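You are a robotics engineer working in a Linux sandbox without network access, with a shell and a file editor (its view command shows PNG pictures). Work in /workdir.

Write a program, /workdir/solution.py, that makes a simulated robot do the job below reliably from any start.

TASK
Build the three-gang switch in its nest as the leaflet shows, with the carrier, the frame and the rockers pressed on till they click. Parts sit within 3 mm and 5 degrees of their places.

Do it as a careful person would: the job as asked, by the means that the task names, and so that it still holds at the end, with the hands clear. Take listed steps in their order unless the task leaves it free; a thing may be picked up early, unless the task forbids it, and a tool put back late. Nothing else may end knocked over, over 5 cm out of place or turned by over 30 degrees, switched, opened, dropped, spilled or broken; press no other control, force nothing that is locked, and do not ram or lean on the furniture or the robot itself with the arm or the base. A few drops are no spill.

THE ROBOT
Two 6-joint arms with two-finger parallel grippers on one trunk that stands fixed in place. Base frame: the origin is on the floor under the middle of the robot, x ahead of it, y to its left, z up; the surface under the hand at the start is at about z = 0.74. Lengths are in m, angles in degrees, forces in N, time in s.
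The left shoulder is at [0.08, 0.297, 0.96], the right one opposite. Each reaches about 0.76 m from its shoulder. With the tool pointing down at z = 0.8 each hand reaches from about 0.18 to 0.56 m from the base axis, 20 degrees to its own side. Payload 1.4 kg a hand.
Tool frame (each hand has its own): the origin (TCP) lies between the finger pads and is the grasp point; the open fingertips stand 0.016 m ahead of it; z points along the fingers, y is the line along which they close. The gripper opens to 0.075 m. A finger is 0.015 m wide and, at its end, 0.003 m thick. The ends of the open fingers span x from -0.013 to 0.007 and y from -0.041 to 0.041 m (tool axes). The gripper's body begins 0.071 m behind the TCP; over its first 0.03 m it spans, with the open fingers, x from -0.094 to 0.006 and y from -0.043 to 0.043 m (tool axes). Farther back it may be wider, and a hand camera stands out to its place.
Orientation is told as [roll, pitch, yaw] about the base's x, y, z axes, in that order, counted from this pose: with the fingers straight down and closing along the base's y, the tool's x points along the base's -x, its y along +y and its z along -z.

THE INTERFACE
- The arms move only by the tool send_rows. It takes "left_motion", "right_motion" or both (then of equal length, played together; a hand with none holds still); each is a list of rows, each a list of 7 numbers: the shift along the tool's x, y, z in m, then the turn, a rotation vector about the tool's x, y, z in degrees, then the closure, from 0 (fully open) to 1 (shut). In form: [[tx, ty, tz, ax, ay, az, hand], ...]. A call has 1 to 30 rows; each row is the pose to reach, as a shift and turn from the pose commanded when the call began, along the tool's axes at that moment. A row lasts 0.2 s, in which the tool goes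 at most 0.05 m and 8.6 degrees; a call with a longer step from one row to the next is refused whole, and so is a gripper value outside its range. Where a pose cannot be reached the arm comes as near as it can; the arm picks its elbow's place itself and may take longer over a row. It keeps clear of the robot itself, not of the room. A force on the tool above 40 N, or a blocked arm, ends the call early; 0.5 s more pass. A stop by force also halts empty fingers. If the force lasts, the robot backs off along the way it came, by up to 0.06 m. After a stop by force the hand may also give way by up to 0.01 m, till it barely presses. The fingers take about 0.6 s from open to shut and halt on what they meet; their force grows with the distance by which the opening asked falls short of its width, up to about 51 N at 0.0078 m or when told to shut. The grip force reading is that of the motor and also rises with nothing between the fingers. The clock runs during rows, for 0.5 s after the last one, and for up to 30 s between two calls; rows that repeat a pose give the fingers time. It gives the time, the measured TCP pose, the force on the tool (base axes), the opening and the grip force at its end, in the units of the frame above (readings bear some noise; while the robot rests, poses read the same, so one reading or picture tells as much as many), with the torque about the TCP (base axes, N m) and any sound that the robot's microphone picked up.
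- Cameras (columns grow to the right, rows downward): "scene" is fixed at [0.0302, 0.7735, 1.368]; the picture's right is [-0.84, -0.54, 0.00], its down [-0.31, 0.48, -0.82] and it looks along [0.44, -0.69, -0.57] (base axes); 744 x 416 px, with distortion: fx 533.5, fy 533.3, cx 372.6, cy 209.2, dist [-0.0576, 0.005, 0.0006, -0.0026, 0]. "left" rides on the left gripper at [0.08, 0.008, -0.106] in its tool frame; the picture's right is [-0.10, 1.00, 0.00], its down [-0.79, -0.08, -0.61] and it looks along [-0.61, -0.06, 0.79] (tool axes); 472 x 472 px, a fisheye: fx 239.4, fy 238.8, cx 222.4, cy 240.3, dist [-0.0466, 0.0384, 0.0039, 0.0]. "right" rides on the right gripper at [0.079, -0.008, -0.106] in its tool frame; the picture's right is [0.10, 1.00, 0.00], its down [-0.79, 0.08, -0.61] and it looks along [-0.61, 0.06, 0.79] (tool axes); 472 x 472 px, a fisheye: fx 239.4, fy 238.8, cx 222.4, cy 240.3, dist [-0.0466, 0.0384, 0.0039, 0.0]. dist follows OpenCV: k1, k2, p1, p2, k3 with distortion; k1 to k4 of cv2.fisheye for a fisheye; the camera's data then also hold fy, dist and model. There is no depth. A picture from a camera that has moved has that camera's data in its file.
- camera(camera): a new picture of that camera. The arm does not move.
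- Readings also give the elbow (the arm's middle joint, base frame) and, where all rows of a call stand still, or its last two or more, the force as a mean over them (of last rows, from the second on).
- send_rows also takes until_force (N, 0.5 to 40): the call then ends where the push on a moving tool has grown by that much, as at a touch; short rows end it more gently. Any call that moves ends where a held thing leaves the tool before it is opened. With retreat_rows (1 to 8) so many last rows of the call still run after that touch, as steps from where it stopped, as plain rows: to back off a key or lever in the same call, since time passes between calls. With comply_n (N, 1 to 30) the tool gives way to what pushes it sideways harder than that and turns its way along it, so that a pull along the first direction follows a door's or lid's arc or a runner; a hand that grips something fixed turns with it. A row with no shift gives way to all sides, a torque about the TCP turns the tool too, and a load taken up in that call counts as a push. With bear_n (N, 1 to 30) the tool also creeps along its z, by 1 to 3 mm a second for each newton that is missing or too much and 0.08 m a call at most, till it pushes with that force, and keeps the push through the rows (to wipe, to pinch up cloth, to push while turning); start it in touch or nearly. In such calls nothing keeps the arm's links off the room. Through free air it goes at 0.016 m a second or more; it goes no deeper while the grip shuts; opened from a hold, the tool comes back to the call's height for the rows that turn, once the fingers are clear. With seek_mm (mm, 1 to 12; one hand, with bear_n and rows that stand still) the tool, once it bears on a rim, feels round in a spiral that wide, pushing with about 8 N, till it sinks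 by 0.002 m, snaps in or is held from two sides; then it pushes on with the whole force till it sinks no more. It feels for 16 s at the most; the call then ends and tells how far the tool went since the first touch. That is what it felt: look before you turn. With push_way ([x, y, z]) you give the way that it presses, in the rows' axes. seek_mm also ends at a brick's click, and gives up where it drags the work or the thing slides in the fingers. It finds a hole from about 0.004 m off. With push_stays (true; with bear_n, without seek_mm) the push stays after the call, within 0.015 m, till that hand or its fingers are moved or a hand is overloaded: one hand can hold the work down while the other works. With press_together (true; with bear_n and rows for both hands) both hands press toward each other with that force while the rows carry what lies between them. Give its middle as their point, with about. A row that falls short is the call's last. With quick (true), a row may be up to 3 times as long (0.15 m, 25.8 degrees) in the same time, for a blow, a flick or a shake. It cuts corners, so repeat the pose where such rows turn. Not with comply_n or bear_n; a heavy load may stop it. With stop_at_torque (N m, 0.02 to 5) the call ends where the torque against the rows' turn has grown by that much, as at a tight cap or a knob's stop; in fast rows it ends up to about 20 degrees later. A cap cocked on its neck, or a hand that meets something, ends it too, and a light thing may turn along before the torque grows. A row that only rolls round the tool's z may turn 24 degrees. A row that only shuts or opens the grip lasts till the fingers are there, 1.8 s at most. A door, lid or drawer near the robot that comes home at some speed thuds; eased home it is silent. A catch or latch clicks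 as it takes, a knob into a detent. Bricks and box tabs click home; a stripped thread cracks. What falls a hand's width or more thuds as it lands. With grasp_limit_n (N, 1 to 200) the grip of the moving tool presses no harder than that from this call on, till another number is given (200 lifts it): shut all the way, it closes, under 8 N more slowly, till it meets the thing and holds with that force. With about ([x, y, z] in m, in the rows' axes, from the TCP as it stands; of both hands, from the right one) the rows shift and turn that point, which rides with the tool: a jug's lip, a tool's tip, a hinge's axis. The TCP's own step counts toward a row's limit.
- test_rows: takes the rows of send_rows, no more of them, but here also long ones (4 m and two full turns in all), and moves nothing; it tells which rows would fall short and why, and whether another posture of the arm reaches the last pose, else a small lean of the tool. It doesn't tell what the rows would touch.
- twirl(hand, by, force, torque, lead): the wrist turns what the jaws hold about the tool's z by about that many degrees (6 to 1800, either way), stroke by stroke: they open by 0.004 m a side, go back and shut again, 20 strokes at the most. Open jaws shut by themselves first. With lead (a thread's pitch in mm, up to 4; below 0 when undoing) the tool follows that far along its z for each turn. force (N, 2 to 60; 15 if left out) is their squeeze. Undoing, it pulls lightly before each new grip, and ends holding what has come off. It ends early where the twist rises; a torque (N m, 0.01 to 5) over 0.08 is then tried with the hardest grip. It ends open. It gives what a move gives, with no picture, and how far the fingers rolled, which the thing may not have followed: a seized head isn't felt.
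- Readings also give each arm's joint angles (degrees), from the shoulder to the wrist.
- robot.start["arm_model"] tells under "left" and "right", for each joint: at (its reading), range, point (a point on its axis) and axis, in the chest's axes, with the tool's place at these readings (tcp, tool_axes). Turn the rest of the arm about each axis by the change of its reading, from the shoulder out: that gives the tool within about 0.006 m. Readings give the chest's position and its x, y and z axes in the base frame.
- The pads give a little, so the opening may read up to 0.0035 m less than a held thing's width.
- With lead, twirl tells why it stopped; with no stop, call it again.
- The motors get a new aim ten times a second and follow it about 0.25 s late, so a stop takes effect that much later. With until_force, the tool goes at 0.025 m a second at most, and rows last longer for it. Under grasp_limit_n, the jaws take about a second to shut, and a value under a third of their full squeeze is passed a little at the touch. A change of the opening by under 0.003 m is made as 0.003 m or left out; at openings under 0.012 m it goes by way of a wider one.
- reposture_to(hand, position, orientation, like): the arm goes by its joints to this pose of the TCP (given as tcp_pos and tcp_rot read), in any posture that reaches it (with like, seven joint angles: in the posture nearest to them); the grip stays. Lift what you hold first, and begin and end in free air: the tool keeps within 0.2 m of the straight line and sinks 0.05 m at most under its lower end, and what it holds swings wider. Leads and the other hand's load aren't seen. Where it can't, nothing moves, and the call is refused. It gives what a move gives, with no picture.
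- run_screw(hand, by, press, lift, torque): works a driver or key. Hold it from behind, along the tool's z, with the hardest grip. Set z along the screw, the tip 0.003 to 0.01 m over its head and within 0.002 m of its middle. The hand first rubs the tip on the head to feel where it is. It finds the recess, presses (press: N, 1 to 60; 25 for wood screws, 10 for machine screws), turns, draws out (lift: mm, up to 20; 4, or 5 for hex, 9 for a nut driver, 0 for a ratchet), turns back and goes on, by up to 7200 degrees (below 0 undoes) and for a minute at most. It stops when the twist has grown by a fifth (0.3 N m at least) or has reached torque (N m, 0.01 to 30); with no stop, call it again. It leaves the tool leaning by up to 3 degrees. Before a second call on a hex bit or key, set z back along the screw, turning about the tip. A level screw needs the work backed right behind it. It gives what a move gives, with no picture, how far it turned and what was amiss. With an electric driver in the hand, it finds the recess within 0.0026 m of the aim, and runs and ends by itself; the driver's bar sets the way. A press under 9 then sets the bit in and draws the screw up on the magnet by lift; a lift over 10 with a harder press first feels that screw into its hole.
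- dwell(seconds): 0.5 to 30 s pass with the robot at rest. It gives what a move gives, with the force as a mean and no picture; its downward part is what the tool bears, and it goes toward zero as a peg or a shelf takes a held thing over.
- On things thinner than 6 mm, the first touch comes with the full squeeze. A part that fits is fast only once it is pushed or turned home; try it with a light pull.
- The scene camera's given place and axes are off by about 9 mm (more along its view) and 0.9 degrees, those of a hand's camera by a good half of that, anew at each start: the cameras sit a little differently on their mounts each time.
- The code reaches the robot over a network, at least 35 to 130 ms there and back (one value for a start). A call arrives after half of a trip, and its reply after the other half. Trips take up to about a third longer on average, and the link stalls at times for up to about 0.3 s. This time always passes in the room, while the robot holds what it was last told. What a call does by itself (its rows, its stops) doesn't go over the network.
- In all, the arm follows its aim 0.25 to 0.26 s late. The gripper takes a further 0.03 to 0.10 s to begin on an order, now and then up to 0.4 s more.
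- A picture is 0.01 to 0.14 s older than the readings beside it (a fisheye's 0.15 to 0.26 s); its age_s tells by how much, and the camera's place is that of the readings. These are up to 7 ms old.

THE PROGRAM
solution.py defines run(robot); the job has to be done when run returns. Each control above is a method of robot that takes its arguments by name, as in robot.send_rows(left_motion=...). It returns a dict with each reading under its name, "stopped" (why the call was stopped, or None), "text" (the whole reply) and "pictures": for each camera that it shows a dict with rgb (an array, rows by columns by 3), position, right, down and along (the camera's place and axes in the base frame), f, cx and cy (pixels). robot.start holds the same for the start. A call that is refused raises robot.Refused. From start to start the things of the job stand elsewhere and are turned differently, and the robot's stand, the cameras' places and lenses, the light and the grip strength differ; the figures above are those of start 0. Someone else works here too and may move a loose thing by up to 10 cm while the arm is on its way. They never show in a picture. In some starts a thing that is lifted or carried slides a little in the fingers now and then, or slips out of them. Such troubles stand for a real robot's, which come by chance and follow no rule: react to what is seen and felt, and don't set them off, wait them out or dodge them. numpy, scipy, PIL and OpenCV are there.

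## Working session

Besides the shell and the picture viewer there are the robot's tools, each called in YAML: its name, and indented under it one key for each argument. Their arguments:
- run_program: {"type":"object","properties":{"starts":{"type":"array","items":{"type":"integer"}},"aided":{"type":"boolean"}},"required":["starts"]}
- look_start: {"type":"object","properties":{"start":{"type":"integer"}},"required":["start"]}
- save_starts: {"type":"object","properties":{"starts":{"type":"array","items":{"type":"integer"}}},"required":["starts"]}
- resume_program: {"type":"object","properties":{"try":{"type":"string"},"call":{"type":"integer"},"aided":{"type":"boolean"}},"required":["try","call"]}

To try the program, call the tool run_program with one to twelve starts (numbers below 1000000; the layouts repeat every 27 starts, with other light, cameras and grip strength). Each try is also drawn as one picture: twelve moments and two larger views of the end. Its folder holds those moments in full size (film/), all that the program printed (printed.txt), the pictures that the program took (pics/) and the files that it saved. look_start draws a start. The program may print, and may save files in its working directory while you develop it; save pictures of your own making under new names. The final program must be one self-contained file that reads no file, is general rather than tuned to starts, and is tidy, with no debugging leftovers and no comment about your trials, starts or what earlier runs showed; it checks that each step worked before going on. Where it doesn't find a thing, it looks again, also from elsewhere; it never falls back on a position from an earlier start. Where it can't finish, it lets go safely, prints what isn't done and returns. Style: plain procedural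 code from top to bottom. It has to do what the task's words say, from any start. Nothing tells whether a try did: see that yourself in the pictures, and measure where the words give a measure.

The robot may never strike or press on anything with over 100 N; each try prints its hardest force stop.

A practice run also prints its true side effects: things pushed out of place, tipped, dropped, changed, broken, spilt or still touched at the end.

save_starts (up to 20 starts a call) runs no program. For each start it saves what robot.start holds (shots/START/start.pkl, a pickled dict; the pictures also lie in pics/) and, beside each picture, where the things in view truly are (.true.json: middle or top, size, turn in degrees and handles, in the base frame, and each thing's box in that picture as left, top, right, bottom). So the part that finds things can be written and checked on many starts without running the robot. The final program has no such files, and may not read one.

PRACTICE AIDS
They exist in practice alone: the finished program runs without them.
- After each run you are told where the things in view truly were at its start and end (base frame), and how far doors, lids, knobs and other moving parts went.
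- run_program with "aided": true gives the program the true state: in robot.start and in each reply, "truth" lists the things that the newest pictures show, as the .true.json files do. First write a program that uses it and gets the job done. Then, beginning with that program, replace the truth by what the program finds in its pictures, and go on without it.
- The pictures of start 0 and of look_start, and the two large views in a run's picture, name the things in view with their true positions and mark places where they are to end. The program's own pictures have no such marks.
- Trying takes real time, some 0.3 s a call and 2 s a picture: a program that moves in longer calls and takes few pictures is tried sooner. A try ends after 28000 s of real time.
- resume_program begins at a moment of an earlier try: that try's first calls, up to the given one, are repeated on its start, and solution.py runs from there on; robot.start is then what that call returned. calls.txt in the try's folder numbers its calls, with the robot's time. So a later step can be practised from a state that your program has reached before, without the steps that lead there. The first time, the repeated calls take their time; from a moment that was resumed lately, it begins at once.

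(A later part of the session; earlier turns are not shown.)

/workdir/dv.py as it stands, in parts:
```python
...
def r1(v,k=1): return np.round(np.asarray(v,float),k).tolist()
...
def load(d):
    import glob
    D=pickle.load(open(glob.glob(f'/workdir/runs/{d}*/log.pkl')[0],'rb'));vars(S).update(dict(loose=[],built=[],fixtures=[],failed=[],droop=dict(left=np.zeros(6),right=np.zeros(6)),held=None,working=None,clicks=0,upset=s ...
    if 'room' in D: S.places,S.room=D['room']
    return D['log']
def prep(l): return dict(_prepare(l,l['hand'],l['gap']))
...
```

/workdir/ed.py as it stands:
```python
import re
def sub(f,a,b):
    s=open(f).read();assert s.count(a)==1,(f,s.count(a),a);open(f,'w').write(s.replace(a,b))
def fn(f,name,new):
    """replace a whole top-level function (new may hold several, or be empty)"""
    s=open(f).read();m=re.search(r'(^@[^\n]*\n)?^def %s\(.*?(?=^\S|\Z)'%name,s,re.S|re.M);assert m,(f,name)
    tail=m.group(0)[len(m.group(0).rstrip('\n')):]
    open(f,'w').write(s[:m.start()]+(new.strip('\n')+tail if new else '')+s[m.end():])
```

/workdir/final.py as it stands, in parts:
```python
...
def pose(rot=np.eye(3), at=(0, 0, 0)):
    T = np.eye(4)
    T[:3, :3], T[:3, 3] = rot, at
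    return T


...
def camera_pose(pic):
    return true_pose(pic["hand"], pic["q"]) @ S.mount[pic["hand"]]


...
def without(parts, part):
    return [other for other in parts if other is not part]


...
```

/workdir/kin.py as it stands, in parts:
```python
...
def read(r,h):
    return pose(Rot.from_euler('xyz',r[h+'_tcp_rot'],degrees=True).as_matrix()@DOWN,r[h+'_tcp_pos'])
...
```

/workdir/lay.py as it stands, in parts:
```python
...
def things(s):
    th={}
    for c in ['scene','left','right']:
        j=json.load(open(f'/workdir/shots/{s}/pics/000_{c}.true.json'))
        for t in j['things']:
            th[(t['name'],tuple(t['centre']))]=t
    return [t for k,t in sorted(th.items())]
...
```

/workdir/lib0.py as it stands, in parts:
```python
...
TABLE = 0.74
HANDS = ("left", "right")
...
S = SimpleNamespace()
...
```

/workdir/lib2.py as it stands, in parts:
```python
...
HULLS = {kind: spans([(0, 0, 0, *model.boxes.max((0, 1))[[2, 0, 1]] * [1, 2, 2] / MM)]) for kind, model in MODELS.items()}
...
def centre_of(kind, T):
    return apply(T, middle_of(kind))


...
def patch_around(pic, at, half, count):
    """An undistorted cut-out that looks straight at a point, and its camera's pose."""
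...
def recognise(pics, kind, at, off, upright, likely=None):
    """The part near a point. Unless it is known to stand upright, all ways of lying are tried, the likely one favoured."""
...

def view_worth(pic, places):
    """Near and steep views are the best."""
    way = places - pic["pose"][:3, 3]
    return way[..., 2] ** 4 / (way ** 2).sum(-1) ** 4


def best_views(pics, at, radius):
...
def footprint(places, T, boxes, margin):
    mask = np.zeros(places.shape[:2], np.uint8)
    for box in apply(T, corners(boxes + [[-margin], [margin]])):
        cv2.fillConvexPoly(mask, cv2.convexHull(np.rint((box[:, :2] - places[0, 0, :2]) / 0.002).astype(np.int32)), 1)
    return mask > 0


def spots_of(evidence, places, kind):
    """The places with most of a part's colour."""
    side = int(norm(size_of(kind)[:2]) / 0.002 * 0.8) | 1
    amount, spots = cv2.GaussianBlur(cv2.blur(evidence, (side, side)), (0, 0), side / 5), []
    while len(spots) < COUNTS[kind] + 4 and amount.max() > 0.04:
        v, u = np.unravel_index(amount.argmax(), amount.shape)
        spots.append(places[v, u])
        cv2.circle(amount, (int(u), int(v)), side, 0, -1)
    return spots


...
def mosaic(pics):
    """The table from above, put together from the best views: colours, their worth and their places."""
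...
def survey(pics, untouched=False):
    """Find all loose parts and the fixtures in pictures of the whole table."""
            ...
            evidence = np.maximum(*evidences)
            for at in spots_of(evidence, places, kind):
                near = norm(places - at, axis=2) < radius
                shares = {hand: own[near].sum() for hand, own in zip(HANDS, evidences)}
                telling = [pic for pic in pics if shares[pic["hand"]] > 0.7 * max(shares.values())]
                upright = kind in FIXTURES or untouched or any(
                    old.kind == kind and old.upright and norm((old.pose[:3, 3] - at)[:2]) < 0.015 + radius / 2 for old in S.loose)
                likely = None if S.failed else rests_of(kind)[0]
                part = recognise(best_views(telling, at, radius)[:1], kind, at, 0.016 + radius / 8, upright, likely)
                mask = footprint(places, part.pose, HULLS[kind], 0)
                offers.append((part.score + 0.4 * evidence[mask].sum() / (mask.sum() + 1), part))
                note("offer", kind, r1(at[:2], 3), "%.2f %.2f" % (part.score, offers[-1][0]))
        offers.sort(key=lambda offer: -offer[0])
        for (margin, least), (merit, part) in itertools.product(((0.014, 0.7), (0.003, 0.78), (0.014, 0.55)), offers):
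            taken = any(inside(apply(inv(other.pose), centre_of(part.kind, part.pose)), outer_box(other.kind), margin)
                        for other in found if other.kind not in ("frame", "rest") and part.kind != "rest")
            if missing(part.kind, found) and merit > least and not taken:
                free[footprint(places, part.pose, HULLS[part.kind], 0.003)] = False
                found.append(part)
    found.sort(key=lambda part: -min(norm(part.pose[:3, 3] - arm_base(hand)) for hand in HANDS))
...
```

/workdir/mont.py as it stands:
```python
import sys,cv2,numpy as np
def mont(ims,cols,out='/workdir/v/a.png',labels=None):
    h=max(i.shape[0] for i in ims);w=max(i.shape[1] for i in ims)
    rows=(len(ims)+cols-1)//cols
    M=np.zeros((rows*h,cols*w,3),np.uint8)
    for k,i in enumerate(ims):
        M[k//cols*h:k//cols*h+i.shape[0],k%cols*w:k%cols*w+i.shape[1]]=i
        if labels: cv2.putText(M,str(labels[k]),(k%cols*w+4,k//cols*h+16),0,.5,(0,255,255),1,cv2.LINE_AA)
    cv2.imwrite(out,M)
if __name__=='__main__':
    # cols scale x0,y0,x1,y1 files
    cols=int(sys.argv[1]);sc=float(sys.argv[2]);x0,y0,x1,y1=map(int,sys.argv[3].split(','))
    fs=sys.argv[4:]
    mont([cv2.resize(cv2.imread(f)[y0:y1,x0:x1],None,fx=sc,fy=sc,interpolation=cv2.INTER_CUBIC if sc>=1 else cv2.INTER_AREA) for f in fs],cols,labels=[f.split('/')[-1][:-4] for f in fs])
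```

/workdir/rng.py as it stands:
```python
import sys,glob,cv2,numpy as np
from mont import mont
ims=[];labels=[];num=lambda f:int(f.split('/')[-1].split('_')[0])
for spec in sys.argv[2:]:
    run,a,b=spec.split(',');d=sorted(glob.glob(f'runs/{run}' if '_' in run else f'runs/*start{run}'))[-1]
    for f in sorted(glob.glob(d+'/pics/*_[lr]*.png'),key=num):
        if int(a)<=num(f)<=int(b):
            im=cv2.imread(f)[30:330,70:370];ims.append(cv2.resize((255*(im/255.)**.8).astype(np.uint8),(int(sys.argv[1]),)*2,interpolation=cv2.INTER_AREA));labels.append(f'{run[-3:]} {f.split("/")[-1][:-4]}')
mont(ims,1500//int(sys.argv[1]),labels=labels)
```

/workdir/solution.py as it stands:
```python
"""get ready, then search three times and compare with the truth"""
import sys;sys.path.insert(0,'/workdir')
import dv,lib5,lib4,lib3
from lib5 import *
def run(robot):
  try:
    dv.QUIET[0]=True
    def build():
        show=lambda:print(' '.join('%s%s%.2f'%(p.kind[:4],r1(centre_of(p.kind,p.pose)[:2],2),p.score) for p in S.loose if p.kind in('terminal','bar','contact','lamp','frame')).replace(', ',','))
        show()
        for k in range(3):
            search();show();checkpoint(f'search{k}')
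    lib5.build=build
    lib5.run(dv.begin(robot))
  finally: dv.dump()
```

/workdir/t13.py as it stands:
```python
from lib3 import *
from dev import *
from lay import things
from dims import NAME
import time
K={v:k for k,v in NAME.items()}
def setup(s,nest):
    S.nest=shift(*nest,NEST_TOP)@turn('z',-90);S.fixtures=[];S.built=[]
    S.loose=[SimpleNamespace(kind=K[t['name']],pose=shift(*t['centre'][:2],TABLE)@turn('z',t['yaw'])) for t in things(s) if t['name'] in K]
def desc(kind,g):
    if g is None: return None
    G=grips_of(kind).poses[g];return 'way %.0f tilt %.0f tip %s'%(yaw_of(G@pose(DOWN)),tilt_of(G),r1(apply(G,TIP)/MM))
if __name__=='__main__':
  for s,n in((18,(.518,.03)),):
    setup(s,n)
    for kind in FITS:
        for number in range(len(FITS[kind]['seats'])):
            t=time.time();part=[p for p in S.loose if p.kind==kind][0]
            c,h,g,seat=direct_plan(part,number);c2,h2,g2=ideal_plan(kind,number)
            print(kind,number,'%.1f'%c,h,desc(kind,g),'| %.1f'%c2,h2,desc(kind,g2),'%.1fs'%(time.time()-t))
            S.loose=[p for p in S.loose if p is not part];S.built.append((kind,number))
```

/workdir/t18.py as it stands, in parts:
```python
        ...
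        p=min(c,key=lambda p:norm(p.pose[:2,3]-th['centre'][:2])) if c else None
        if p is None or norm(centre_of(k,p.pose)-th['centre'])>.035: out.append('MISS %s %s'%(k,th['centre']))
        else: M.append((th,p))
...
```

run_program:
  starts: [619,646,624,631]
  aided: true

```text
start 619: the program ran to its end; ended at 350 s after 177 calls; force stops 0; side effects: none; picture: runs/076_start619/film.png
truly, at the start (base frame, m): common bar middle [0.306, 0.283, 0.749], turned -169.0 degrees; neon lamp block middle [0.621, 0.183, 0.749], turned 157.0 degrees; screw terminal middle [0.628, 0.11, 0.749], turned -18.0 degrees; seesaw contact middle [0.585, 0.189, 0.749], turned 119.0 degrees; plunger toggle middle [0.547, -0.089, 0.753], turned 135.0 degrees; screw terminal middle [0.672, 0.172, 0.749], turned -61.0 degrees; seesaw contact middle [0.542, 0.157, 0.749], turned 135.0 degrees; plunger toggle middle [0.32, -0.157, 0.753], turned -8.0 degrees; screw terminal middle [0.47, 0.186, 0.749], turned 59.0 degrees; seesaw contact middle [0.624, 0.302, 0.749], turned -112.0 degrees; plunger toggle middle [0.278, -0.001, 0.753], turned -142.0 degrees; toggle carrier middle [0.533, 0.382, 0.749], turned -119.0 degrees; gold frame middle [0.78, -0.281, 0.744], turned 163.0 degrees; white rocker middle [0.367, -0.013, 0.746], turned -101.0 degrees; white rocker middle [0.493, -0.147, 0.746], turned 125.0 degrees; white rocker middle [0.401, 0.085, 0.746], turned 147.0 degrees
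truly, at the end (base frame, m): common bar middle [0.306, 0.283, 0.749], turned -169.0 degrees; neon lamp block middle [0.621, 0.183, 0.749], turned 157.0 degrees; screw terminal middle [0.628, 0.11, 0.749], turned -18.0 degrees; seesaw contact middle [0.585, 0.189, 0.749], turned 119.0 degrees; plunger toggle middle [0.547, -0.089, 0.753], turned 135.0 degrees; screw terminal middle [0.672, 0.172, 0.749], turned -61.0 degrees; seesaw contact middle [0.542, 0.157, 0.749], turned 135.0 degrees; plunger toggle middle [0.32, -0.157, 0.753], turned -8.0 degrees; screw terminal middle [0.47, 0.186, 0.749], turned 59.0 degrees; seesaw contact middle [0.624, 0.302, 0.749], turned -112.0 degrees; plunger toggle middle [0.278, -0.001, 0.753], turned -142.0 degrees; toggle carrier middle [0.533, 0.382, 0.749], turned -119.0 degrees; gold frame middle [0.78, -0.281, 0.744], turned 163.0 degrees; white rocker middle [0.367, -0.013, 0.746], turned -101.0 degrees; white rocker middle [0.493, -0.147, 0.746], turned 125.0 degrees; white rocker middle [0.401, 0.085, 0.746], turned 147.0 degrees
term[0.8,-0.33]0.55 fram[0.77,-0.29]0.79 term[0.67,0.17]0.66 lamp[0.62,0.18]0.79 cont[0.62,0.3]0.81 cont[0.58,0.19]0.83 cont[0.54,0.15]0.89 term[0.47,0.18]0.92 bar[0.3,0.28]0.69
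fram[0.77,-0.29]0.76 term[0.67,0.17]0.54 term[0.63,0.11]0.80 lamp[0.62,0.18]0.78 cont[0.62,0.3]0.75 cont[0.58,0.19]0.72 cont[0.54,0.15]0.76 term[0.47,0.18]0.84 bar[0.3,0.28]0.70
term[0.81,-0.27]0.69 fram[0.77,-0.29]0.78 term[0.67,0.17]0.59 term[0.63,0.11]0.77 lamp[0.62,0.18]0.79 cont[0.62,0.3]0.73 cont[0.58,0.19]0.80 cont[0.54,0.16]0.86 bar[0.3,0.28]0.60
fram[0.77,-0.29]0.79 term[0.67,0.17]0.71 term[0.63,0.11]0.81 lamp[0.62,0.18]0.77 cont[0.62,0.3]0.83 cont[0.58,0.19]0.80 cont[0.54,0.16]0.88 term[0.47,0.18]0.93 bar[0.3,0.28]0.68
Not built in: bar 1, contact 1, contact 3, contact 2, terminal 1, terminal 3, terminal 2, lamp 1, carrier 1, toggle 1, toggle 3, toggle 2, frame 1, rocker 1, rocker 3, rocker 2

start 646: the program ran to its end; ended at 345 s after 177 calls; force stops 0; side effects: none; picture: runs/076_start646/film.png
truly, at the start (base frame, m): common bar middle [0.306, 0.283, 0.749], turned -169.0 degrees; neon lamp block middle [0.621, 0.183, 0.749], turned 157.0 degrees; screw terminal middle [0.628, 0.11, 0.749], turned -18.0 degrees; seesaw contact middle [0.585, 0.189, 0.749], turned 119.0 degrees; plunger toggle middle [0.547, -0.089, 0.753], turned 135.0 degrees; screw terminal middle [0.672, 0.172, 0.749], turned -61.0 degrees; seesaw contact middle [0.542, 0.157, 0.749], turned 135.0 degrees; plunger toggle middle [0.32, -0.157, 0.753], turned -8.0 degrees; screw terminal middle [0.47, 0.186, 0.749], turned 59.0 degrees; seesaw contact middle [0.624, 0.302, 0.749], turned -112.0 degrees; plunger toggle middle [0.278, -0.001, 0.753], turned -142.0 degrees; toggle carrier middle [0.533, 0.382, 0.749], turned -119.0 degrees; gold frame middle [0.78, -0.281, 0.744], turned 163.0 degrees; white rocker middle [0.367, -0.013, 0.746],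 turned -101.0 degrees; white rocker middle [0.493, -0.147, 0.746], turned 125.0 degrees; white rocker middle [0.401, 0.085, 0.746], turned 147.0 degrees
truly, at the end (base frame, m): common bar middle [0.306, 0.283, 0.749], turned -169.0 degrees; neon lamp block middle [0.621, 0.183, 0.749], turned 157.0 degrees; screw terminal middle [0.628, 0.11, 0.749], turned -18.0 degrees; seesaw contact middle [0.585, 0.189, 0.749], turned 119.0 degrees; plunger toggle middle [0.547, -0.089, 0.753], turned 135.0 degrees; screw terminal middle [0.672, 0.172, 0.749], turned -61.0 degrees; seesaw contact middle [0.542, 0.157, 0.749], turned 135.0 degrees; plunger toggle middle [0.32, -0.157, 0.753], turned -8.0 degrees; screw terminal middle [0.47, 0.186, 0.749], turned 59.0 degrees; seesaw contact middle [0.624, 0.302, 0.749], turned -112.0 degrees; plunger toggle middle [0.278, -0.001, 0.753], turned -142.0 degrees; toggle carrier middle [0.533, 0.382, 0.749], turned -119.0 degrees; gold frame middle [0.78, -0.281, 0.744], turned 163.0 degrees; white rocker middle [0.367, -0.013, 0.746], turned -101.0 degrees; white rocker middle [0.493, -0.147, 0.746], turned 125.0 degrees; white rocker middle [0.401, 0.085, 0.746], turned 147.0 degrees
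fram[0.77,-0.29]0.80 term[0.67,0.17]0.72 lamp[0.62,0.18]0.82 cont[0.62,0.3]0.87 cont[0.58,0.19]0.89 cont[0.54,0.15]0.94 term[0.47,0.18]0.96 bar[0.3,0.28]0.76
fram[0.77,-0.29]0.77 term[0.67,0.17]0.67 term[0.63,0.1]0.77 lamp[0.62,0.18]0.78 cont[0.62,0.3]0.82 cont[0.58,0.19]0.77 cont[0.54,0.15]0.81 term[0.47,0.18]0.86 bar[0.3,0.28]0.76
fram[0.77,-0.29]0.81 term[0.72,-0.31]0.62 term[0.67,0.17]0.74 term[0.62,0.11]0.72 lamp[0.62,0.18]0.75 cont[0.62,0.3]0.77 cont[0.58,0.19]0.84 cont[0.54,0.15]0.90 bar[0.3,0.28]0.66
fram[0.77,-0.29]0.82 term[0.67,0.17]0.70 term[0.63,0.1]0.80 lamp[0.62,0.18]0.79 cont[0.62,0.3]0.88 cont[0.58,0.19]0.84 cont[0.54,0.16]0.90 term[0.47,0.18]0.96 bar[0.3,0.28]0.74
Not built in: bar 1, contact 1, contact 3, contact 2, terminal 1, terminal 3, terminal 2, lamp 1, carrier 1, toggle 1, toggle 3, toggle 2, frame 1, rocker 1, rocker 3, rocker 2

start 624: the program ran to its end; ended at 346 s after 177 calls; force stops 0; side effects: none; picture: runs/076_start624/film.png
truly, at the start (base frame, m): common bar middle [0.637, 0.178, 0.749], turned 55.0 degrees; neon lamp block middle [0.401, 0.364, 0.749], turned -104.0 degrees; screw terminal middle [0.701, 0.189, 0.749], turned -71.0 degrees; seesaw contact middle [0.28, 0.157, 0.749], turned -72.0 degrees; plunger toggle middle [0.402, 0.053, 0.753], turned -6.0 degrees; screw terminal middle [0.588, 0.18, 0.749], turned -103.0 degrees; seesaw contact middle [0.29, 0.272, 0.749], turned 16.0 degrees; plunger toggle middle [0.398, 0.174, 0.753], turned -80.0 degrees; screw terminal middle [0.646, 0.113, 0.749], turned -33.0 degrees; seesaw contact middle [0.507, 0.266, 0.749], turned 78.0 degrees; plunger toggle middle [0.552, -0.019, 0.753], turned -6.0 degrees; toggle carrier middle [0.674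, 0.531, 0.749], turned -62.0 degrees; gold frame middle [0.545, -0.348, 0.751], turned 162.0 degrees; white rocker middle [0.697, -0.122, 0.746], turned 105.0 degrees; white rocker middle [0.335, -0.108, 0.746], turned -124.0 degrees; white rocker middle [0.511, -0.364, 0.746], turned -160.0 degrees
truly, at the end (base frame, m): common bar middle [0.637, 0.178, 0.749], turned 55.0 degrees; neon lamp block middle [0.401, 0.364, 0.749], turned -104.0 degrees; screw terminal middle [0.701, 0.189, 0.749], turned -71.0 degrees; seesaw contact middle [0.28, 0.157, 0.749], turned -72.0 degrees; plunger toggle middle [0.402, 0.053, 0.753], turned -6.0 degrees; screw terminal middle [0.588, 0.18, 0.749], turned -103.0 degrees; seesaw contact middle [0.29, 0.272, 0.749], turned 16.0 degrees; plunger toggle middle [0.398, 0.174, 0.753], turned -80.0 degrees; screw terminal middle [0.646, 0.113, 0.749], turned -33.0 degrees; seesaw contact middle [0.507, 0.266, 0.749], turned 78.0 degrees; plunger toggle middle [0.552, -0.019, 0.753], turned -6.0 degrees; toggle carrier middle [0.674, 0.531, 0.749], turned -62.0 degrees; gold frame middle [0.545, -0.348, 0.751], turned 162.0 degrees; white rocker middle [0.697, -0.122, 0.746], turned 105.0 degrees; white rocker middle [0.335, -0.108, 0.746], turned -124.0 degrees; white rocker middle [0.511, -0.364, 0.746], turned -160.0 degrees
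term[0.71,0.17]0.67 term[0.65,0.1]0.82 bar[0.64,0.16]0.89 term[0.59,0.16]0.79 fram[0.53,-0.36]0.82 cont[0.52,0.26]0.86 lamp[0.41,0.36]0.73 cont[0.28,0.15]0.88 cont[0.3,0.27]0.82
term[0.7,0.17]0.71 term[0.65,0.1]0.61 bar[0.64,0.17]0.77 term[0.59,0.17]0.76 fram[0.53,-0.37]0.80 cont[0.51,0.26]0.85 lamp[0.41,0.36]0.77 cont[0.28,0.15]0.80 cont[0.3,0.27]0.93
term[0.71,0.17]0.79 term[0.65,0.1]0.69 bar[0.64,0.17]0.78 term[0.59,0.17]0.85 fram[0.53,-0.36]0.80 cont[0.51,0.26]0.89 lamp[0.41,0.36]0.80 cont[0.28,0.15]0.91 cont[0.29,0.27]0.82
term[0.71,0.17]0.76 term[0.65,0.1]0.72 bar[0.64,0.17]0.82 term[0.59,0.17]0.80 fram[0.53,-0.36]0.77 cont[0.52,0.26]0.82 lamp[0.41,0.36]0.74 cont[0.28,0.15]0.83 cont[0.3,0.27]0.82
Not built in: bar 1, contact 1, contact 3, contact 2, terminal 1, terminal 3, terminal 2, lamp 1, carrier 1, toggle 1, toggle 3, toggle 2, frame 1, rocker 1, rocker 3, rocker 2

start 631: the program ran to its end; ended at 341 s after 177 calls; force stops 0; side effects: none; picture: runs/076_start631/film.png
truly, at the start (base frame, m): common bar middle [0.527, 0.095, 0.749], turned 73.0 degrees; neon lamp block middle [0.646, 0.279, 0.749], turned 164.0 degrees; screw terminal middle [0.588, 0.291, 0.749], turned -17.0 degrees; seesaw contact middle [0.351, -0.134, 0.749], turned 30.0 degrees; plunger toggle middle [0.376, -0.069, 0.753], turned 161.0 degrees; screw terminal middle [0.5, 0.261, 0.749], turned 109.0 degrees; seesaw contact middle [0.479, 0.042, 0.749], turned 30.0 degrees; plunger toggle middle [0.393, -0.257, 0.753], turned 139.0 degrees; screw terminal middle [0.597, 0.067, 0.749], turned 168.0 degrees; seesaw contact middle [0.385, 0.176, 0.749], turned -59.0 degrees; plunger toggle middle [0.539, -0.187, 0.753], turned 156.0 degrees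; toggle carrier middle [0.663, 0.129, 0.749], turned -99.0 degrees; gold frame middle [0.559, -0.489, 0.752], turned -106.0 degrees; white rocker middle [0.682, -0.041, 0.746], turned -41.0 degrees; white rocker middle [0.609, -0.079, 0.746], turned 127.0 degrees; white rocker middle [0.471, -0.255, 0.746], turned 69.0 degrees
truly, at the end (base frame, m): common bar middle [0.527, 0.095, 0.749], turned 73.0 degrees; neon lamp block middle [0.646, 0.279, 0.749], turned 164.0 degrees; screw terminal middle [0.588, 0.291, 0.749], turned -17.0 degrees; seesaw contact middle [0.351, -0.134, 0.749], turned 30.0 degrees; plunger toggle middle [0.376, -0.069, 0.753], turned 161.0 degrees; screw terminal middle [0.5, 0.261, 0.749], turned 109.0 degrees; seesaw contact middle [0.479, 0.042, 0.749], turned 30.0 degrees; plunger toggle middle [0.393, -0.257, 0.753], turned 139.0 degrees; screw terminal middle [0.597, 0.067, 0.749], turned 168.0 degrees; seesaw contact middle [0.385, 0.176, 0.749], turned -59.0 degrees; plunger toggle middle [0.539, -0.187, 0.753], turned 156.0 degrees; toggle carrier middle [0.663, 0.129, 0.749], turned -99.0 degrees; gold frame middle [0.559, -0.489, 0.752], turned -106.0 degrees; white rocker middle [0.682, -0.041, 0.746], turned -41.0 degrees; white rocker middle [0.609, -0.079, 0.746], turned 127.0 degrees; white rocker middle [0.471, -0.255, 0.746], turned 69.0 degrees
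term[0.59,0.07]0.90 lamp[0.64,0.29]0.80 fram[0.57,-0.48]0.87 term[0.58,0.3]0.83 bar[0.52,0.1]0.79 cont[0.48,0.05]0.88 term[0.49,0.27]0.86 cont[0.38,0.18]0.87 cont[0.35,-0.13]0.87
term[0.6,0.07]0.80 lamp[0.64,0.29]0.83 fram[0.57,-0.48]0.86 term[0.58,0.3]0.91 bar[0.53,0.1]0.86 cont[0.48,0.05]0.78 term[0.5,0.27]0.80 cont[0.38,0.18]0.73 cont[0.35,-0.13]0.77
term[0.6,0.07]0.71 lamp[0.64,0.29]0.80 fram[0.57,-0.48]0.86 term[0.58,0.3]0.88 bar[0.53,0.1]0.79 cont[0.48,0.05]0.82 term[0.5,0.27]0.81 cont[0.38,0.18]0.81 cont[0.35,-0.13]0.76
term[0.6,0.08]0.87 lamp[0.64,0.29]0.79 fram[0.57,-0.48]0.86 term[0.58,0.3]0.83 bar[0.53,0.1]0.82 cont[0.48,0.05]0.82 term[0.5,0.27]0.91 cont[0.38,0.18]0.86 cont[0.35,-0.13]0.67
Not built in: bar 1, contact 1, contact 3, contact 2, terminal 1, terminal 3, terminal 2, lamp 1, carrier 1, toggle 1, toggle 3, toggle 2, frame 1, rocker 1, rocker 3, rocker 2
```

```bash
cd /workdir; cp bak/final_072.py solution.py; grep "offer terminal\|SURVEY\|== " runs/076_start619/notes.txt | cut -c1-80; grep "offer terminal\|SURVEY\|== " runs/076_start646/notes.txt | cut -c1-80 | head -32; grep -n "def overview" -A32 lib1.py; grep -n "def from_above" -A16 lib1.py
```

```text
82/35 offer terminal [0.808, -0.296] 0.46 0.46
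82/35 offer terminal [0.47, 0.184] 0.92 1.28
82/35 offer terminal [0.674, 0.168] 0.66 0.92
82/35 offer terminal [0.804, -0.31] 0.55 0.55
82/35 offer terminal [0.628, 0.102] 0.30 0.30
82/35 offer terminal [0.706, -0.28] 0.46 0.46
82/35 offer terminal [0.712, -0.26] 0.44 0.44
== ready call 86 t 162
115/51 offer terminal [0.806, -0.294] 0.50 0.50
115/51 offer terminal [0.802, -0.308] 0.52 0.52
115/51 offer terminal [0.47, 0.184] 0.84 1.20
115/51 offer terminal [0.67, 0.168] 0.54 0.83
115/51 offer terminal [0.628, 0.106] 0.80 1.08
115/51 offer terminal [0.708, -0.264] 0.52 0.52
115/51 offer terminal [0.704, -0.278] 0.51 0.51
115/51 SURVEY []
== search0 call 115 t 207
145/65 offer terminal [0.802, -0.308] 0.65 0.65
145/65 offer terminal [0.806, -0.294] 0.69 0.69
145/65 offer terminal [0.672, 0.168] 0.59 0.89
145/65 offer terminal [0.628, 0.106] 0.77 1.05
145/65 offer terminal [0.706, -0.272] 0.51 0.51
145/65 offer terminal [0.702, -0.286] 0.64 0.64
145/65 offer terminal [0.71, -0.258] 0.51 0.51
145/65 SURVEY []
== search1 call 145 t 268
175/79 offer terminal [0.804, -0.31] 0.64 0.64
175/79 offer terminal [0.808, -0.296] 0.62 0.62
175/79 offer terminal [0.628, 0.106] 0.81 1.12
175/79 offer terminal [0.672, 0.168] 0.71 1.00
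175/79 offer terminal [0.47, 0.184] 0.93 1.26
175/79 offer terminal [0.706, -0.28] 0.45 0.45
175/79 offer terminal [0.712, -0.26] 0.50 0.50
175/79 SURVEY []
== search2 call 175 t 329
82/35 offer terminal [0.806, -0.296] 0.43 0.43
82/35 offer terminal [0.802, -0.31] 0.54 0.54
82/35 offer terminal [0.47, 0.184] 0.96 1.29
82/35 offer terminal [0.674, 0.166] 0.72 0.97
82/35 offer terminal [0.628, 0.102] 0.30 0.30
82/35 offer terminal [0.706, -0.278] 0.42 0.42
82/35 offer terminal [0.71, -0.264] 0.44 0.44
== ready call 86 t 161
115/51 offer terminal [0.804, -0.296] 0.48 0.49
115/51 offer terminal [0.8, -0.31] 0.52 0.52
115/51 offer terminal [0.67, 0.166] 0.67 0.92
115/51 offer terminal [0.47, 0.184] 0.86 1.18
115/51 offer terminal [0.628, 0.104] 0.77 1.02
115/51 offer terminal [0.708, -0.266] 0.47 0.47
115/51 offer terminal [0.704, -0.28] 0.47 0.47
115/51 SURVEY []
== search0 call 115 t 206
145/65 offer terminal [0.804, -0.296] 0.56 0.56
145/65 offer terminal [0.8, -0.31] 0.59 0.59
145/65 offer terminal [0.672, 0.166] 0.74 1.06
145/65 offer terminal [0.628, 0.104] 0.72 0.99
145/65 offer terminal [0.702, -0.282] 0.53 0.53
145/65 offer terminal [0.706, -0.268] 0.50 0.50
145/65 offer terminal [0.698, -0.296] 0.62 0.62
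145/65 SURVEY []
== search1 call 145 t 266
175/79 offer terminal [0.806, -0.302] 0.49 0.49
175/79 offer terminal [0.628, 0.104] 0.80 1.13
175/79 offer terminal [0.672, 0.166] 0.70 0.98
175/79 offer terminal [0.802, -0.316] 0.60 0.63
175/79 offer terminal [0.47, 0.182] 0.96 1.29
175/79 offer terminal [0.808, -0.288] 0.64 0.64
179:def overview(hand, aside=0.0):
180-    """Pictures of this arm's half of the table."""
181-    pics = []
182-    for x, y, tilt in [(0.3, 0.4, 0), (0.44, 0.47, 15), (0.57, 0.48, 27), (0.6, 0.28, 27), (0.53, 0.08, 24),
183-                       (0.42, 0.12, 15), (0.29, 0.15, 0)]:
184-        travel(hand, aimed((x - abs(aside), y * SIDE[hand] + aside, 0.92), 0, tilt), OPEN)
185-        pics.append(look(hand))
186-    return pics
187-
188-
189-def calibrate_camera(hand):
190-    for aside in (0, -0.08, 0.06):
191-        pics = []
192-        for gap in (0.075, 0.045, 0.015):
193-            travel(hand, aimed((0.3 - abs(aside), (0.42 + aside) * SIDE[hand], 0.88), 0, -20), gap)
194-            play(hand, [S.command[hand]] * 2)
195-            pics.append(look(hand))
196-        score, S.mount[hand] = fit_mount(hand, pics)
197-        note("mount %.2f" % score, tw(inv(S.given_mount[hand]) @ S.mount[hand]))
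198-        if score > 0.65:
199-            return
200-
201-
202-def get_ready():
203-    """Find the nest and learn the errors of the cameras and arms. Returns pictures of the whole table, if it found the nest."""
204-    pics = []
205-    for hand in HANDS:
206-        note_cast(prepare(S.robot.start["pictures"][hand], hand, OPEN))
207-        park(hand)
208-    for hand in HANDS:
209-        calibrate_camera(hand)
210-        for aside in (0, -0.05, 0.05):
211-            pics += overview(hand, aside)
83:def from_above(pic, level, step=0.002):
84-    """The table as seen from above: colours, which of them are valid, and their places."""
85-    x, y = np.meshgrid(np.arange(0.2, 0.86, step), np.arange(-0.66, 0.66, step))
86-    places = np.dstack([x, y, np.full_like(x, level)])
87-    pixels = project(pic, apply(inv(pic["pose"]), places))
88-    valid = in_view(pic, pixels) & ~lookup(hand_mask(pic, 4), pixels)
89-    return cv2.remap(balanced(pic), pixels.astype(np.float32), None, cv2.INTER_LINEAR), valid, places
90-
91-
92-# ---------------------------------------------------------------- finding the nest
93-
94-NEST_TOP = TABLE + 0.024
95-
96-
97-def fit_nest(pic, guess, model=EMPTY_NEST, pixels_off=0, covered=None):
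98-    """The nest's pose in the camera's frame, from a guess of it, and the share of its edges found."""
99-    covered = covered_in(pic) if covered is None else covered
```

```bash
cd /workdir; cat > t69.py <<'E'
import dv,sys
from lib5 import *
from mont import mont
L=dv.load('076_start619');print([(i,l['tag'],l['hand'][0]) for i,l in enumerate(L)][:37])
import lib2
vars(S).update(dv.load.D['check']['ready'][1])
P=[dv.prep(l) for l in L[:36] if l['tag']=='overview']
for p in P: p['pose']=camera_pose(p)
at=np.array([0.628,0.102,TABLE+.012]);ims=[];lab=[]
for p in best_views(P,at,0.0086)[:5]:
    r=recognise([p],'terminal',at,0.017,True);pa=patch_around(p,at,0.05,200)
    ims.append(np.uint8(np.clip(pa.rgb*(0.4+0.6*pa.valid[...,None]),0,255))[...,::-1].copy());lab.append('%s %.2f'%(p['hand'],r.score));print(lab[-1],r1(r.pose[:3,3],3))
mont(ims,5,labels=lab)
E
python t69.py; sed -n 202,240p lib1.py
```

```text
[(0, 'calibrate_camera', 'l'), (1, 'calibrate_camera', 'l'), (2, 'calibrate_camera', 'l'), (3, 'overview', 'l'), (4, 'overview', 'l'), (5, 'overview', 'l'), (6, 'overview', 'l'), (7, 'overview', 'l'), (8, 'overview', 'l'), (9, 'overview', 'l'), (10, 'calibrate_arm', 'l'), (11, 'calibrate_arm', 'l'), (12, 'calibrate_arm', 'l'), (13, 'calibrate_arm', 'l'), (14, 'calibrate_arm', 'l'), (15, 'calibrate_arm', 'l'), (16, 'calibrate_arm', 'l'), (17, 'calibrate_arm', 'l'), (18, 'calibrate_camera', 'r'), (19, 'calibrate_camera', 'r'), (20, 'calibrate_camera', 'r'), (21, 'overview', 'r'), (22, 'overview', 'r'), (23, 'overview', 'r'), (24, 'overview', 'r'), (25, 'overview', 'r'), (26, 'overview', 'r'), (27, 'overview', 'r'), (28, 'calibrate_arm', 'r'), (29, 'calibrate_arm', 'r'), (30, 'calibrate_arm', 'r'), (31, 'calibrate_arm', 'r'), (32, 'calibrate_arm', 'r'), (33, 'calibrate_arm',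 'r'), (34, 'calibrate_arm', 'r'), (35, 'calibrate_arm', 'r'), (36, 'nest_views', 'l')]
left 0.69 [0.626, 0.106, 0.74]
left 0.66 [0.625, 0.109, 0.74]
right 0.69 [0.624, 0.1, 0.74]
left 0.59 [0.624, 0.105, 0.74]
right 0.58 [0.619, 0.101, 0.74]
def get_ready():
    """Find the nest and learn the errors of the cameras and arms. Returns pictures of the whole table, if it found the nest."""
    pics = []
    for hand in HANDS:
        note_cast(prepare(S.robot.start["pictures"][hand], hand, OPEN))
        park(hand)
    for hand in HANDS:
        calibrate_camera(hand)
        for aside in (0, -0.05, 0.05):
            pics += overview(hand, aside)
            if S.nest is None:
                score, T = find_nest(pics[-7:])
                S.nest = shift(*T[:2, 3], NEST_TOP) @ turn("z", yaw_of(T)) if score > 0.55 else None
            if S.nest is not None:
                break
        else:
            return []
        pics += calibrate_arm(hand)
        park(hand)
    return [dict(pic, pose=camera_pose(pic)) for pic in pics]
```

View /workdir/v/a.png

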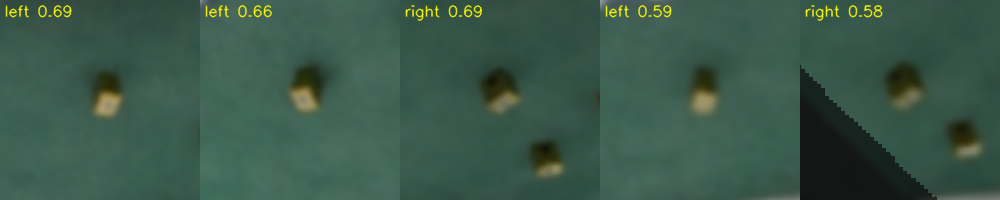

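```bash
cd /workdir; sed -i "s/if l\['tag'\]=='overview'/if l['tag']!='calibrate_camera'/" t69.py; python t69.py | tail -5
```

```text
left 0.30 [0.618, 0.132, 0.74]
left 0.73 [0.626, 0.105, 0.74]
left 0.69 [0.626, 0.106, 0.74]
left 0.71 [0.625, 0.106, 0.74]
left 0.66 [0.625, 0.109, 0.74]
```

View /workdir/v/a.png

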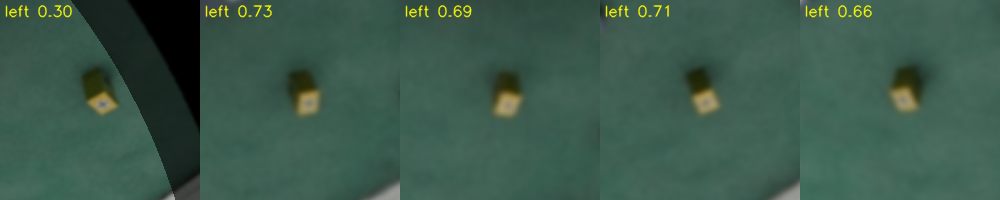

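```bash
cd /workdir; cat > t70.py <<'E'
"""offline surveys of logged runs with the present lib2 (or another given as argv[3])"""
import dv,sys,glob,pickle,time,os
from lib5 import *
from t13 import K,things
import lib2
if len(sys.argv)>3:
    src=open(sys.argv[3]).read();exec(src[src.index('def view_worth'):],vars(lib2))
dv.QUIET[0]=True
runs=sorted(d.split('/')[1] for d in glob.glob('runs/*/log.pkl') if int(d.split('/')[1][:3])>=36)[int(sys.argv[1])::int(sys.argv[2])]
def judge(name,s):
    out=[];left=list(S.loose);true=[]
    for th in things(s%27):
        if th['name'] not in K: continue
        k=K[th['name']];c=[p for p in left if p.kind==k]
        p=min(c,key=lambda p:norm(centre_of(k,p.pose)[:2]-th['centre'][:2])) if c else None
        if p is None or norm(centre_of(k,p.pose)-th['centre'])>.04: out.append('MISS %s %s'%(k,th['centre'][:2]))
        else: left=without(left,p);true.append((getattr(p,'own',1),k))
    out+=['FALSE %s %s %.2f own %.2f'%(p.kind,r1(p.pose[:2,3],2),p.score,getattr(p,'own',1)) for p in left]
    print(name,len(S.fixtures),'least own %.2f %s'%min(true),'; '.join(out),flush=True)
for d in runs:
    try: L=dv.load(d)
    except Exception as e: continue
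    D=dv.load.D;s=int(d.split('start')[1])
    if 'ready' not in D['check'] or L[0]['tag']!='calibrate_camera': continue
    n,st=D['check']['ready'];vars(S).update(st);S.loose=[];S.built=[];S.failed=[];S.doubted=[]
    P=[dv.prep(l) for l in L if l['call']<=n and l['tag'] in('overview','calibrate_arm')]
    for p in P: p['pose']=camera_pose(p)
    lib2.survey(P,True);judge(d,s)
    if d[:3]=='076':
        P=[dv.prep(l) for l in L if l['call']>n and l['tag']=='overview']
        for k in range(3): lib2.survey(P[14*k:14*k+14]);judge(d+' search',s)
E
python - <<'E'
from ed import sub
sub('lib2.py',"""                part = recognise(best_views(telling, at, radius)[:1], kind, at, 0.016 + radius / 8, upright, likely)
                mask = footprint(places, part.pose, HULLS[kind], 0)
                offers.append((part.score + 0.4 * evidence[mask].sum() / (mask.sum() + 1), part))
""","""                part = recognise(best_views(telling, at, max(radius, 0.028))[:1], kind, at, 0.016 + radius / 8, upright, likely)
                mask = footprint(places, part.pose, HULLS[kind], 0)
                part.own = evidence[mask].sum() / (mask.sum() + 1)
                offers.append((part.score + 0.4 * part.own, part))
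""")
sub('lib2.py',"COUNTS[kind] + 4 and","COUNTS[kind] + 6 and")
E
ls runs/*/log.pkl | awk -F/ 'substr($2,1,3)>=36' | wc -l
(time python t70.py 0 2 > o1.txt 2>&1 &  python t70.py 1 2 > o2.txt 2>&1; wait); cat o1.txt o2.txt | wc -l; cat o1.txt o2.txt | grep "MISS\|FALSE\|rror\| [01] least" | sort; cat o1.txt o2.txt | grep -o "least own.*" | cut -d' ' -f3,4 | sort -n | head -12
```

```text
0
41
040_start108 2 least own 0.45 contact FALSE toggle [0.68, -0.1] 0.58 own 0.64
076_start619 search 2 least own 0.42 frame MISS terminal [0.47, 0.186]; FALSE terminal [0.8, -0.27] 0.69 own 0.00
076_start624 search 2 least own 0.28 rocker MISS rocker [0.697, -0.122]
0.28 rocker
0.29 rocker
0.31 rocker
0.32 bar
0.32 bar
0.32 rocker
0.32 terminal
0.34 terminal
0.35 lamp
0.38 terminal
0.39 terminal
0.40 contact
real	4m2.506s
user	3m51.617s
sys	0m2.136s
```

```bash
cd /workdir; cat o1.txt o2.txt > o_new.txt; (python t70.py 0 2 bak/lib2_072.py > o1.txt 2>&1 &  python t70.py 1 2 bak/lib2_072.py > o2.txt 2>&1; wait); cat o1.txt o2.txt | wc -l; cat o1.txt o2.txt | grep "MISS\|FALSE\|rror\| [01] least" | sort; cut -d' ' -f1 o_new.txt | sort -u | tr '\n' ' '; df -h . | tail -1
```

```text
41
040_start108 2 least own 1.00 bar FALSE toggle [0.68, -0.1] 0.58 own 1.00
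076_start619 2 least own 1.00 bar MISS terminal [0.628, 0.11]; FALSE terminal [0.8, -0.33] 0.55 own 1.00
076_start619 search 2 least own 1.00 bar MISS terminal [0.47, 0.186]; FALSE terminal [0.8, -0.27] 0.69 own 1.00
076_start624 search 2 least own 1.00 bar MISS rocker [0.697, -0.122]
076_start646 2 least own 1.00 bar MISS terminal [0.628, 0.11]
076_start646 search 2 least own 1.00 bar MISS terminal [0.47, 0.186]; FALSE terminal [0.72, -0.31] 0.62 own 1.00
040_start108 050_start209 050_start212 050_start236 050_start239 050_start250 054_start200 054_start209 054_start212 069_start415 069_start449 069_start601 069_start628 070_start415 070_start600 070_start601 070_start603 071_start415 071_start600 071_start601 071_start603 072_start415 072_start600 072_start601 072_start603 076_start619 076_start624 076_start631 076_start646 /dev/vda        252G  8.1G   74G  10% /
```

```bash
cd /workdir; cat > t71.py <<'E'
import dv,sys
from lib5 import *
from mont import mont
import lib2
dv.QUIET[0]=True;ims=[];lab=[]
for d,k,kind,at in (('076_start619',1,'terminal',(0.47,0.184)),('076_start624',0,'rocker',(0.695,-0.135)),('076_start624',1,'rocker',(0.695,-0.135)),('076_start624',2,'rocker',(0.695,-0.135))):
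    L=dv.load(d);n,st=dv.load.D['check']['ready'];vars(S).update(st)
    P=[dv.prep(l) for l in L if l['call']>n and l['tag']=='overview'][14*k:14*k+14];dv.NOTES.clear();survey(P)
    print(d,k,[x.split(' ',3)[3] for x in dv.NOTES if 'offer '+kind in x])
    for hand in HANDS:
        rgb,w,pl=mosaic([p for p in P if p['hand']==hand]);u=int((at[0]-.2)/.002);v=int((at[1]+.66)/.002)
        ims.append(cv2.resize(np.uint8(np.clip(rgb[v-30:v+30,u-30:u+30,::-1],0,255)),(180,180)));lab.append('%s %d %s %.0f'%(d[-3:],k,hand[0],w[v,u]))
mont(ims,8,labels=lab)
E
python t71.py
```

```text
076_start619 1 ['[0.802, -0.308] 0.58 0.62', '[0.806, -0.294] 0.69 0.69', '[0.672, 0.168] 0.59 0.89', '[0.628, 0.106] 0.77 1.05', '[0.706, -0.272] 0.51 0.51', '[0.702, -0.286] 0.64 0.64', '[0.71, -0.258] 0.51 0.51', '[0.698, -0.3] 0.64 0.64', '[0.718, -0.246] 0.51 0.51']
076_start624 0 ['[0.33, -0.118] 0.83 1.18', '[0.672, -0.15] 0.25 0.26', '[0.498, -0.37] 0.55 0.66', '[0.648, 0.518] 0.47 0.48', '[0.67, 0.482] 0.49 0.50', '[0.726, 0.508] 0.49 0.52', '[0.294, -0.096] 0.59 0.92', '[0.406, 0.042] 0.05 0.12', '[0.708, 0.546] 0.53 0.56']
076_start624 1 ['[0.328, -0.112] 0.82 1.14', '[0.676, -0.148] 0.62 0.75', '[0.494, -0.382] 0.56 0.68', '[0.65, 0.514] 0.59 0.59', '[0.668, 0.476] 0.50 0.51', '[0.408, 0.046] 0.00 0.05', '[0.728, 0.508] 0.50 0.54', '[0.71, 0.546] 0.63 0.67', '[0.292, -0.09] 0.82 1.14']
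076_start624 2 ['[0.33, -0.116] 0.84 1.17', '[0.68, -0.15] 0.59 0.73', '[0.49, -0.392] 0.61 0.73', '[0.65, 0.52] 0.55 0.55', '[0.668, 0.482] 0.49 0.50', '[0.3, -0.086] 0.39 0.64', '[0.508, -0.354] 0.61 0.74', '[0.728, 0.51] 0.48 0.51', '[0.406, 0.042] 0.05 0.10']
```

View /workdir/v/a.png

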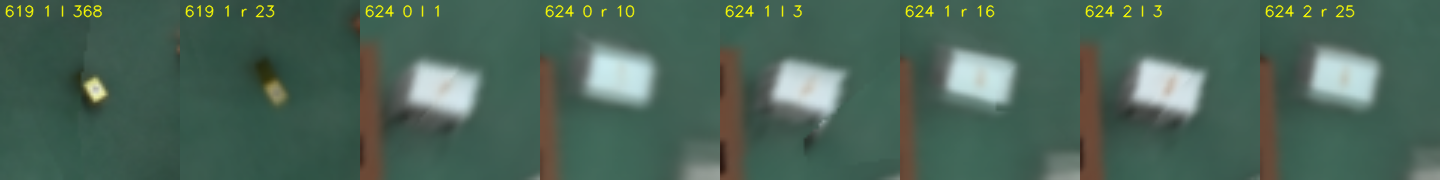

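```bash
cd /workdir; python - <<'E'
from ed import sub
sub('lib2.py',"""                part.own = evidence[mask].sum() / (mask.sum() + 1)
                offers.append((part.score + 0.4 * part.own, part))
""","""                # With hardly any colour of its own, it is likely to be a corner of something that was found before.
                share = evidence[mask].sum() / (mask.sum() + 1)
                part.own = share  # dev
                offers.append((part.score + 0.4 * share - 0.2 * (share < 0.13), part))
""")
sub('lib2.py',"COUNTS[kind] + 6 and","COUNTS[kind] + 8 and")
sub('t70.py',"len(S.fixtures),","len(S.fixtures),[(f.kind,round(float(getattr(f,'own',1)),2)) for f in S.fixtures if f.kind=='rest'],")
E
(time python t70.py 0 2 > o1.txt 2>&1 &  python t70.py 1 2 > o2.txt 2>&1; wait); cat o1.txt o2.txt | wc -l; cat o1.txt o2.txt | grep "MISS\|FALSE\|rror\| [01] \[" | sort; cat o1.txt o2.txt | grep -o "'rest', [0-9.]*" | sort | head -5
```

```text
41
040_start108 2 [('rest', 0.66)] least own 0.45 contact FALSE toggle [0.68, -0.1] 0.58 own 0.64
076_start624 search 2 [('rest', 0.64)] least own 0.28 rocker MISS rocker [0.697, -0.122]
'rest', 0.38
'rest', 0.54
'rest', 0.55
'rest', 0.55
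'rest', 0.56
real	4m29.976s
user	4m22.380s
sys	0m1.747s
```

```bash
cd /workdir; python rng.py 150 075_start626,193,216 075_start655,322,346 075_start624,404,466 074_start623,137,160 074_start623,279,290 073_start615,394,450
```

```text
(no output)
```

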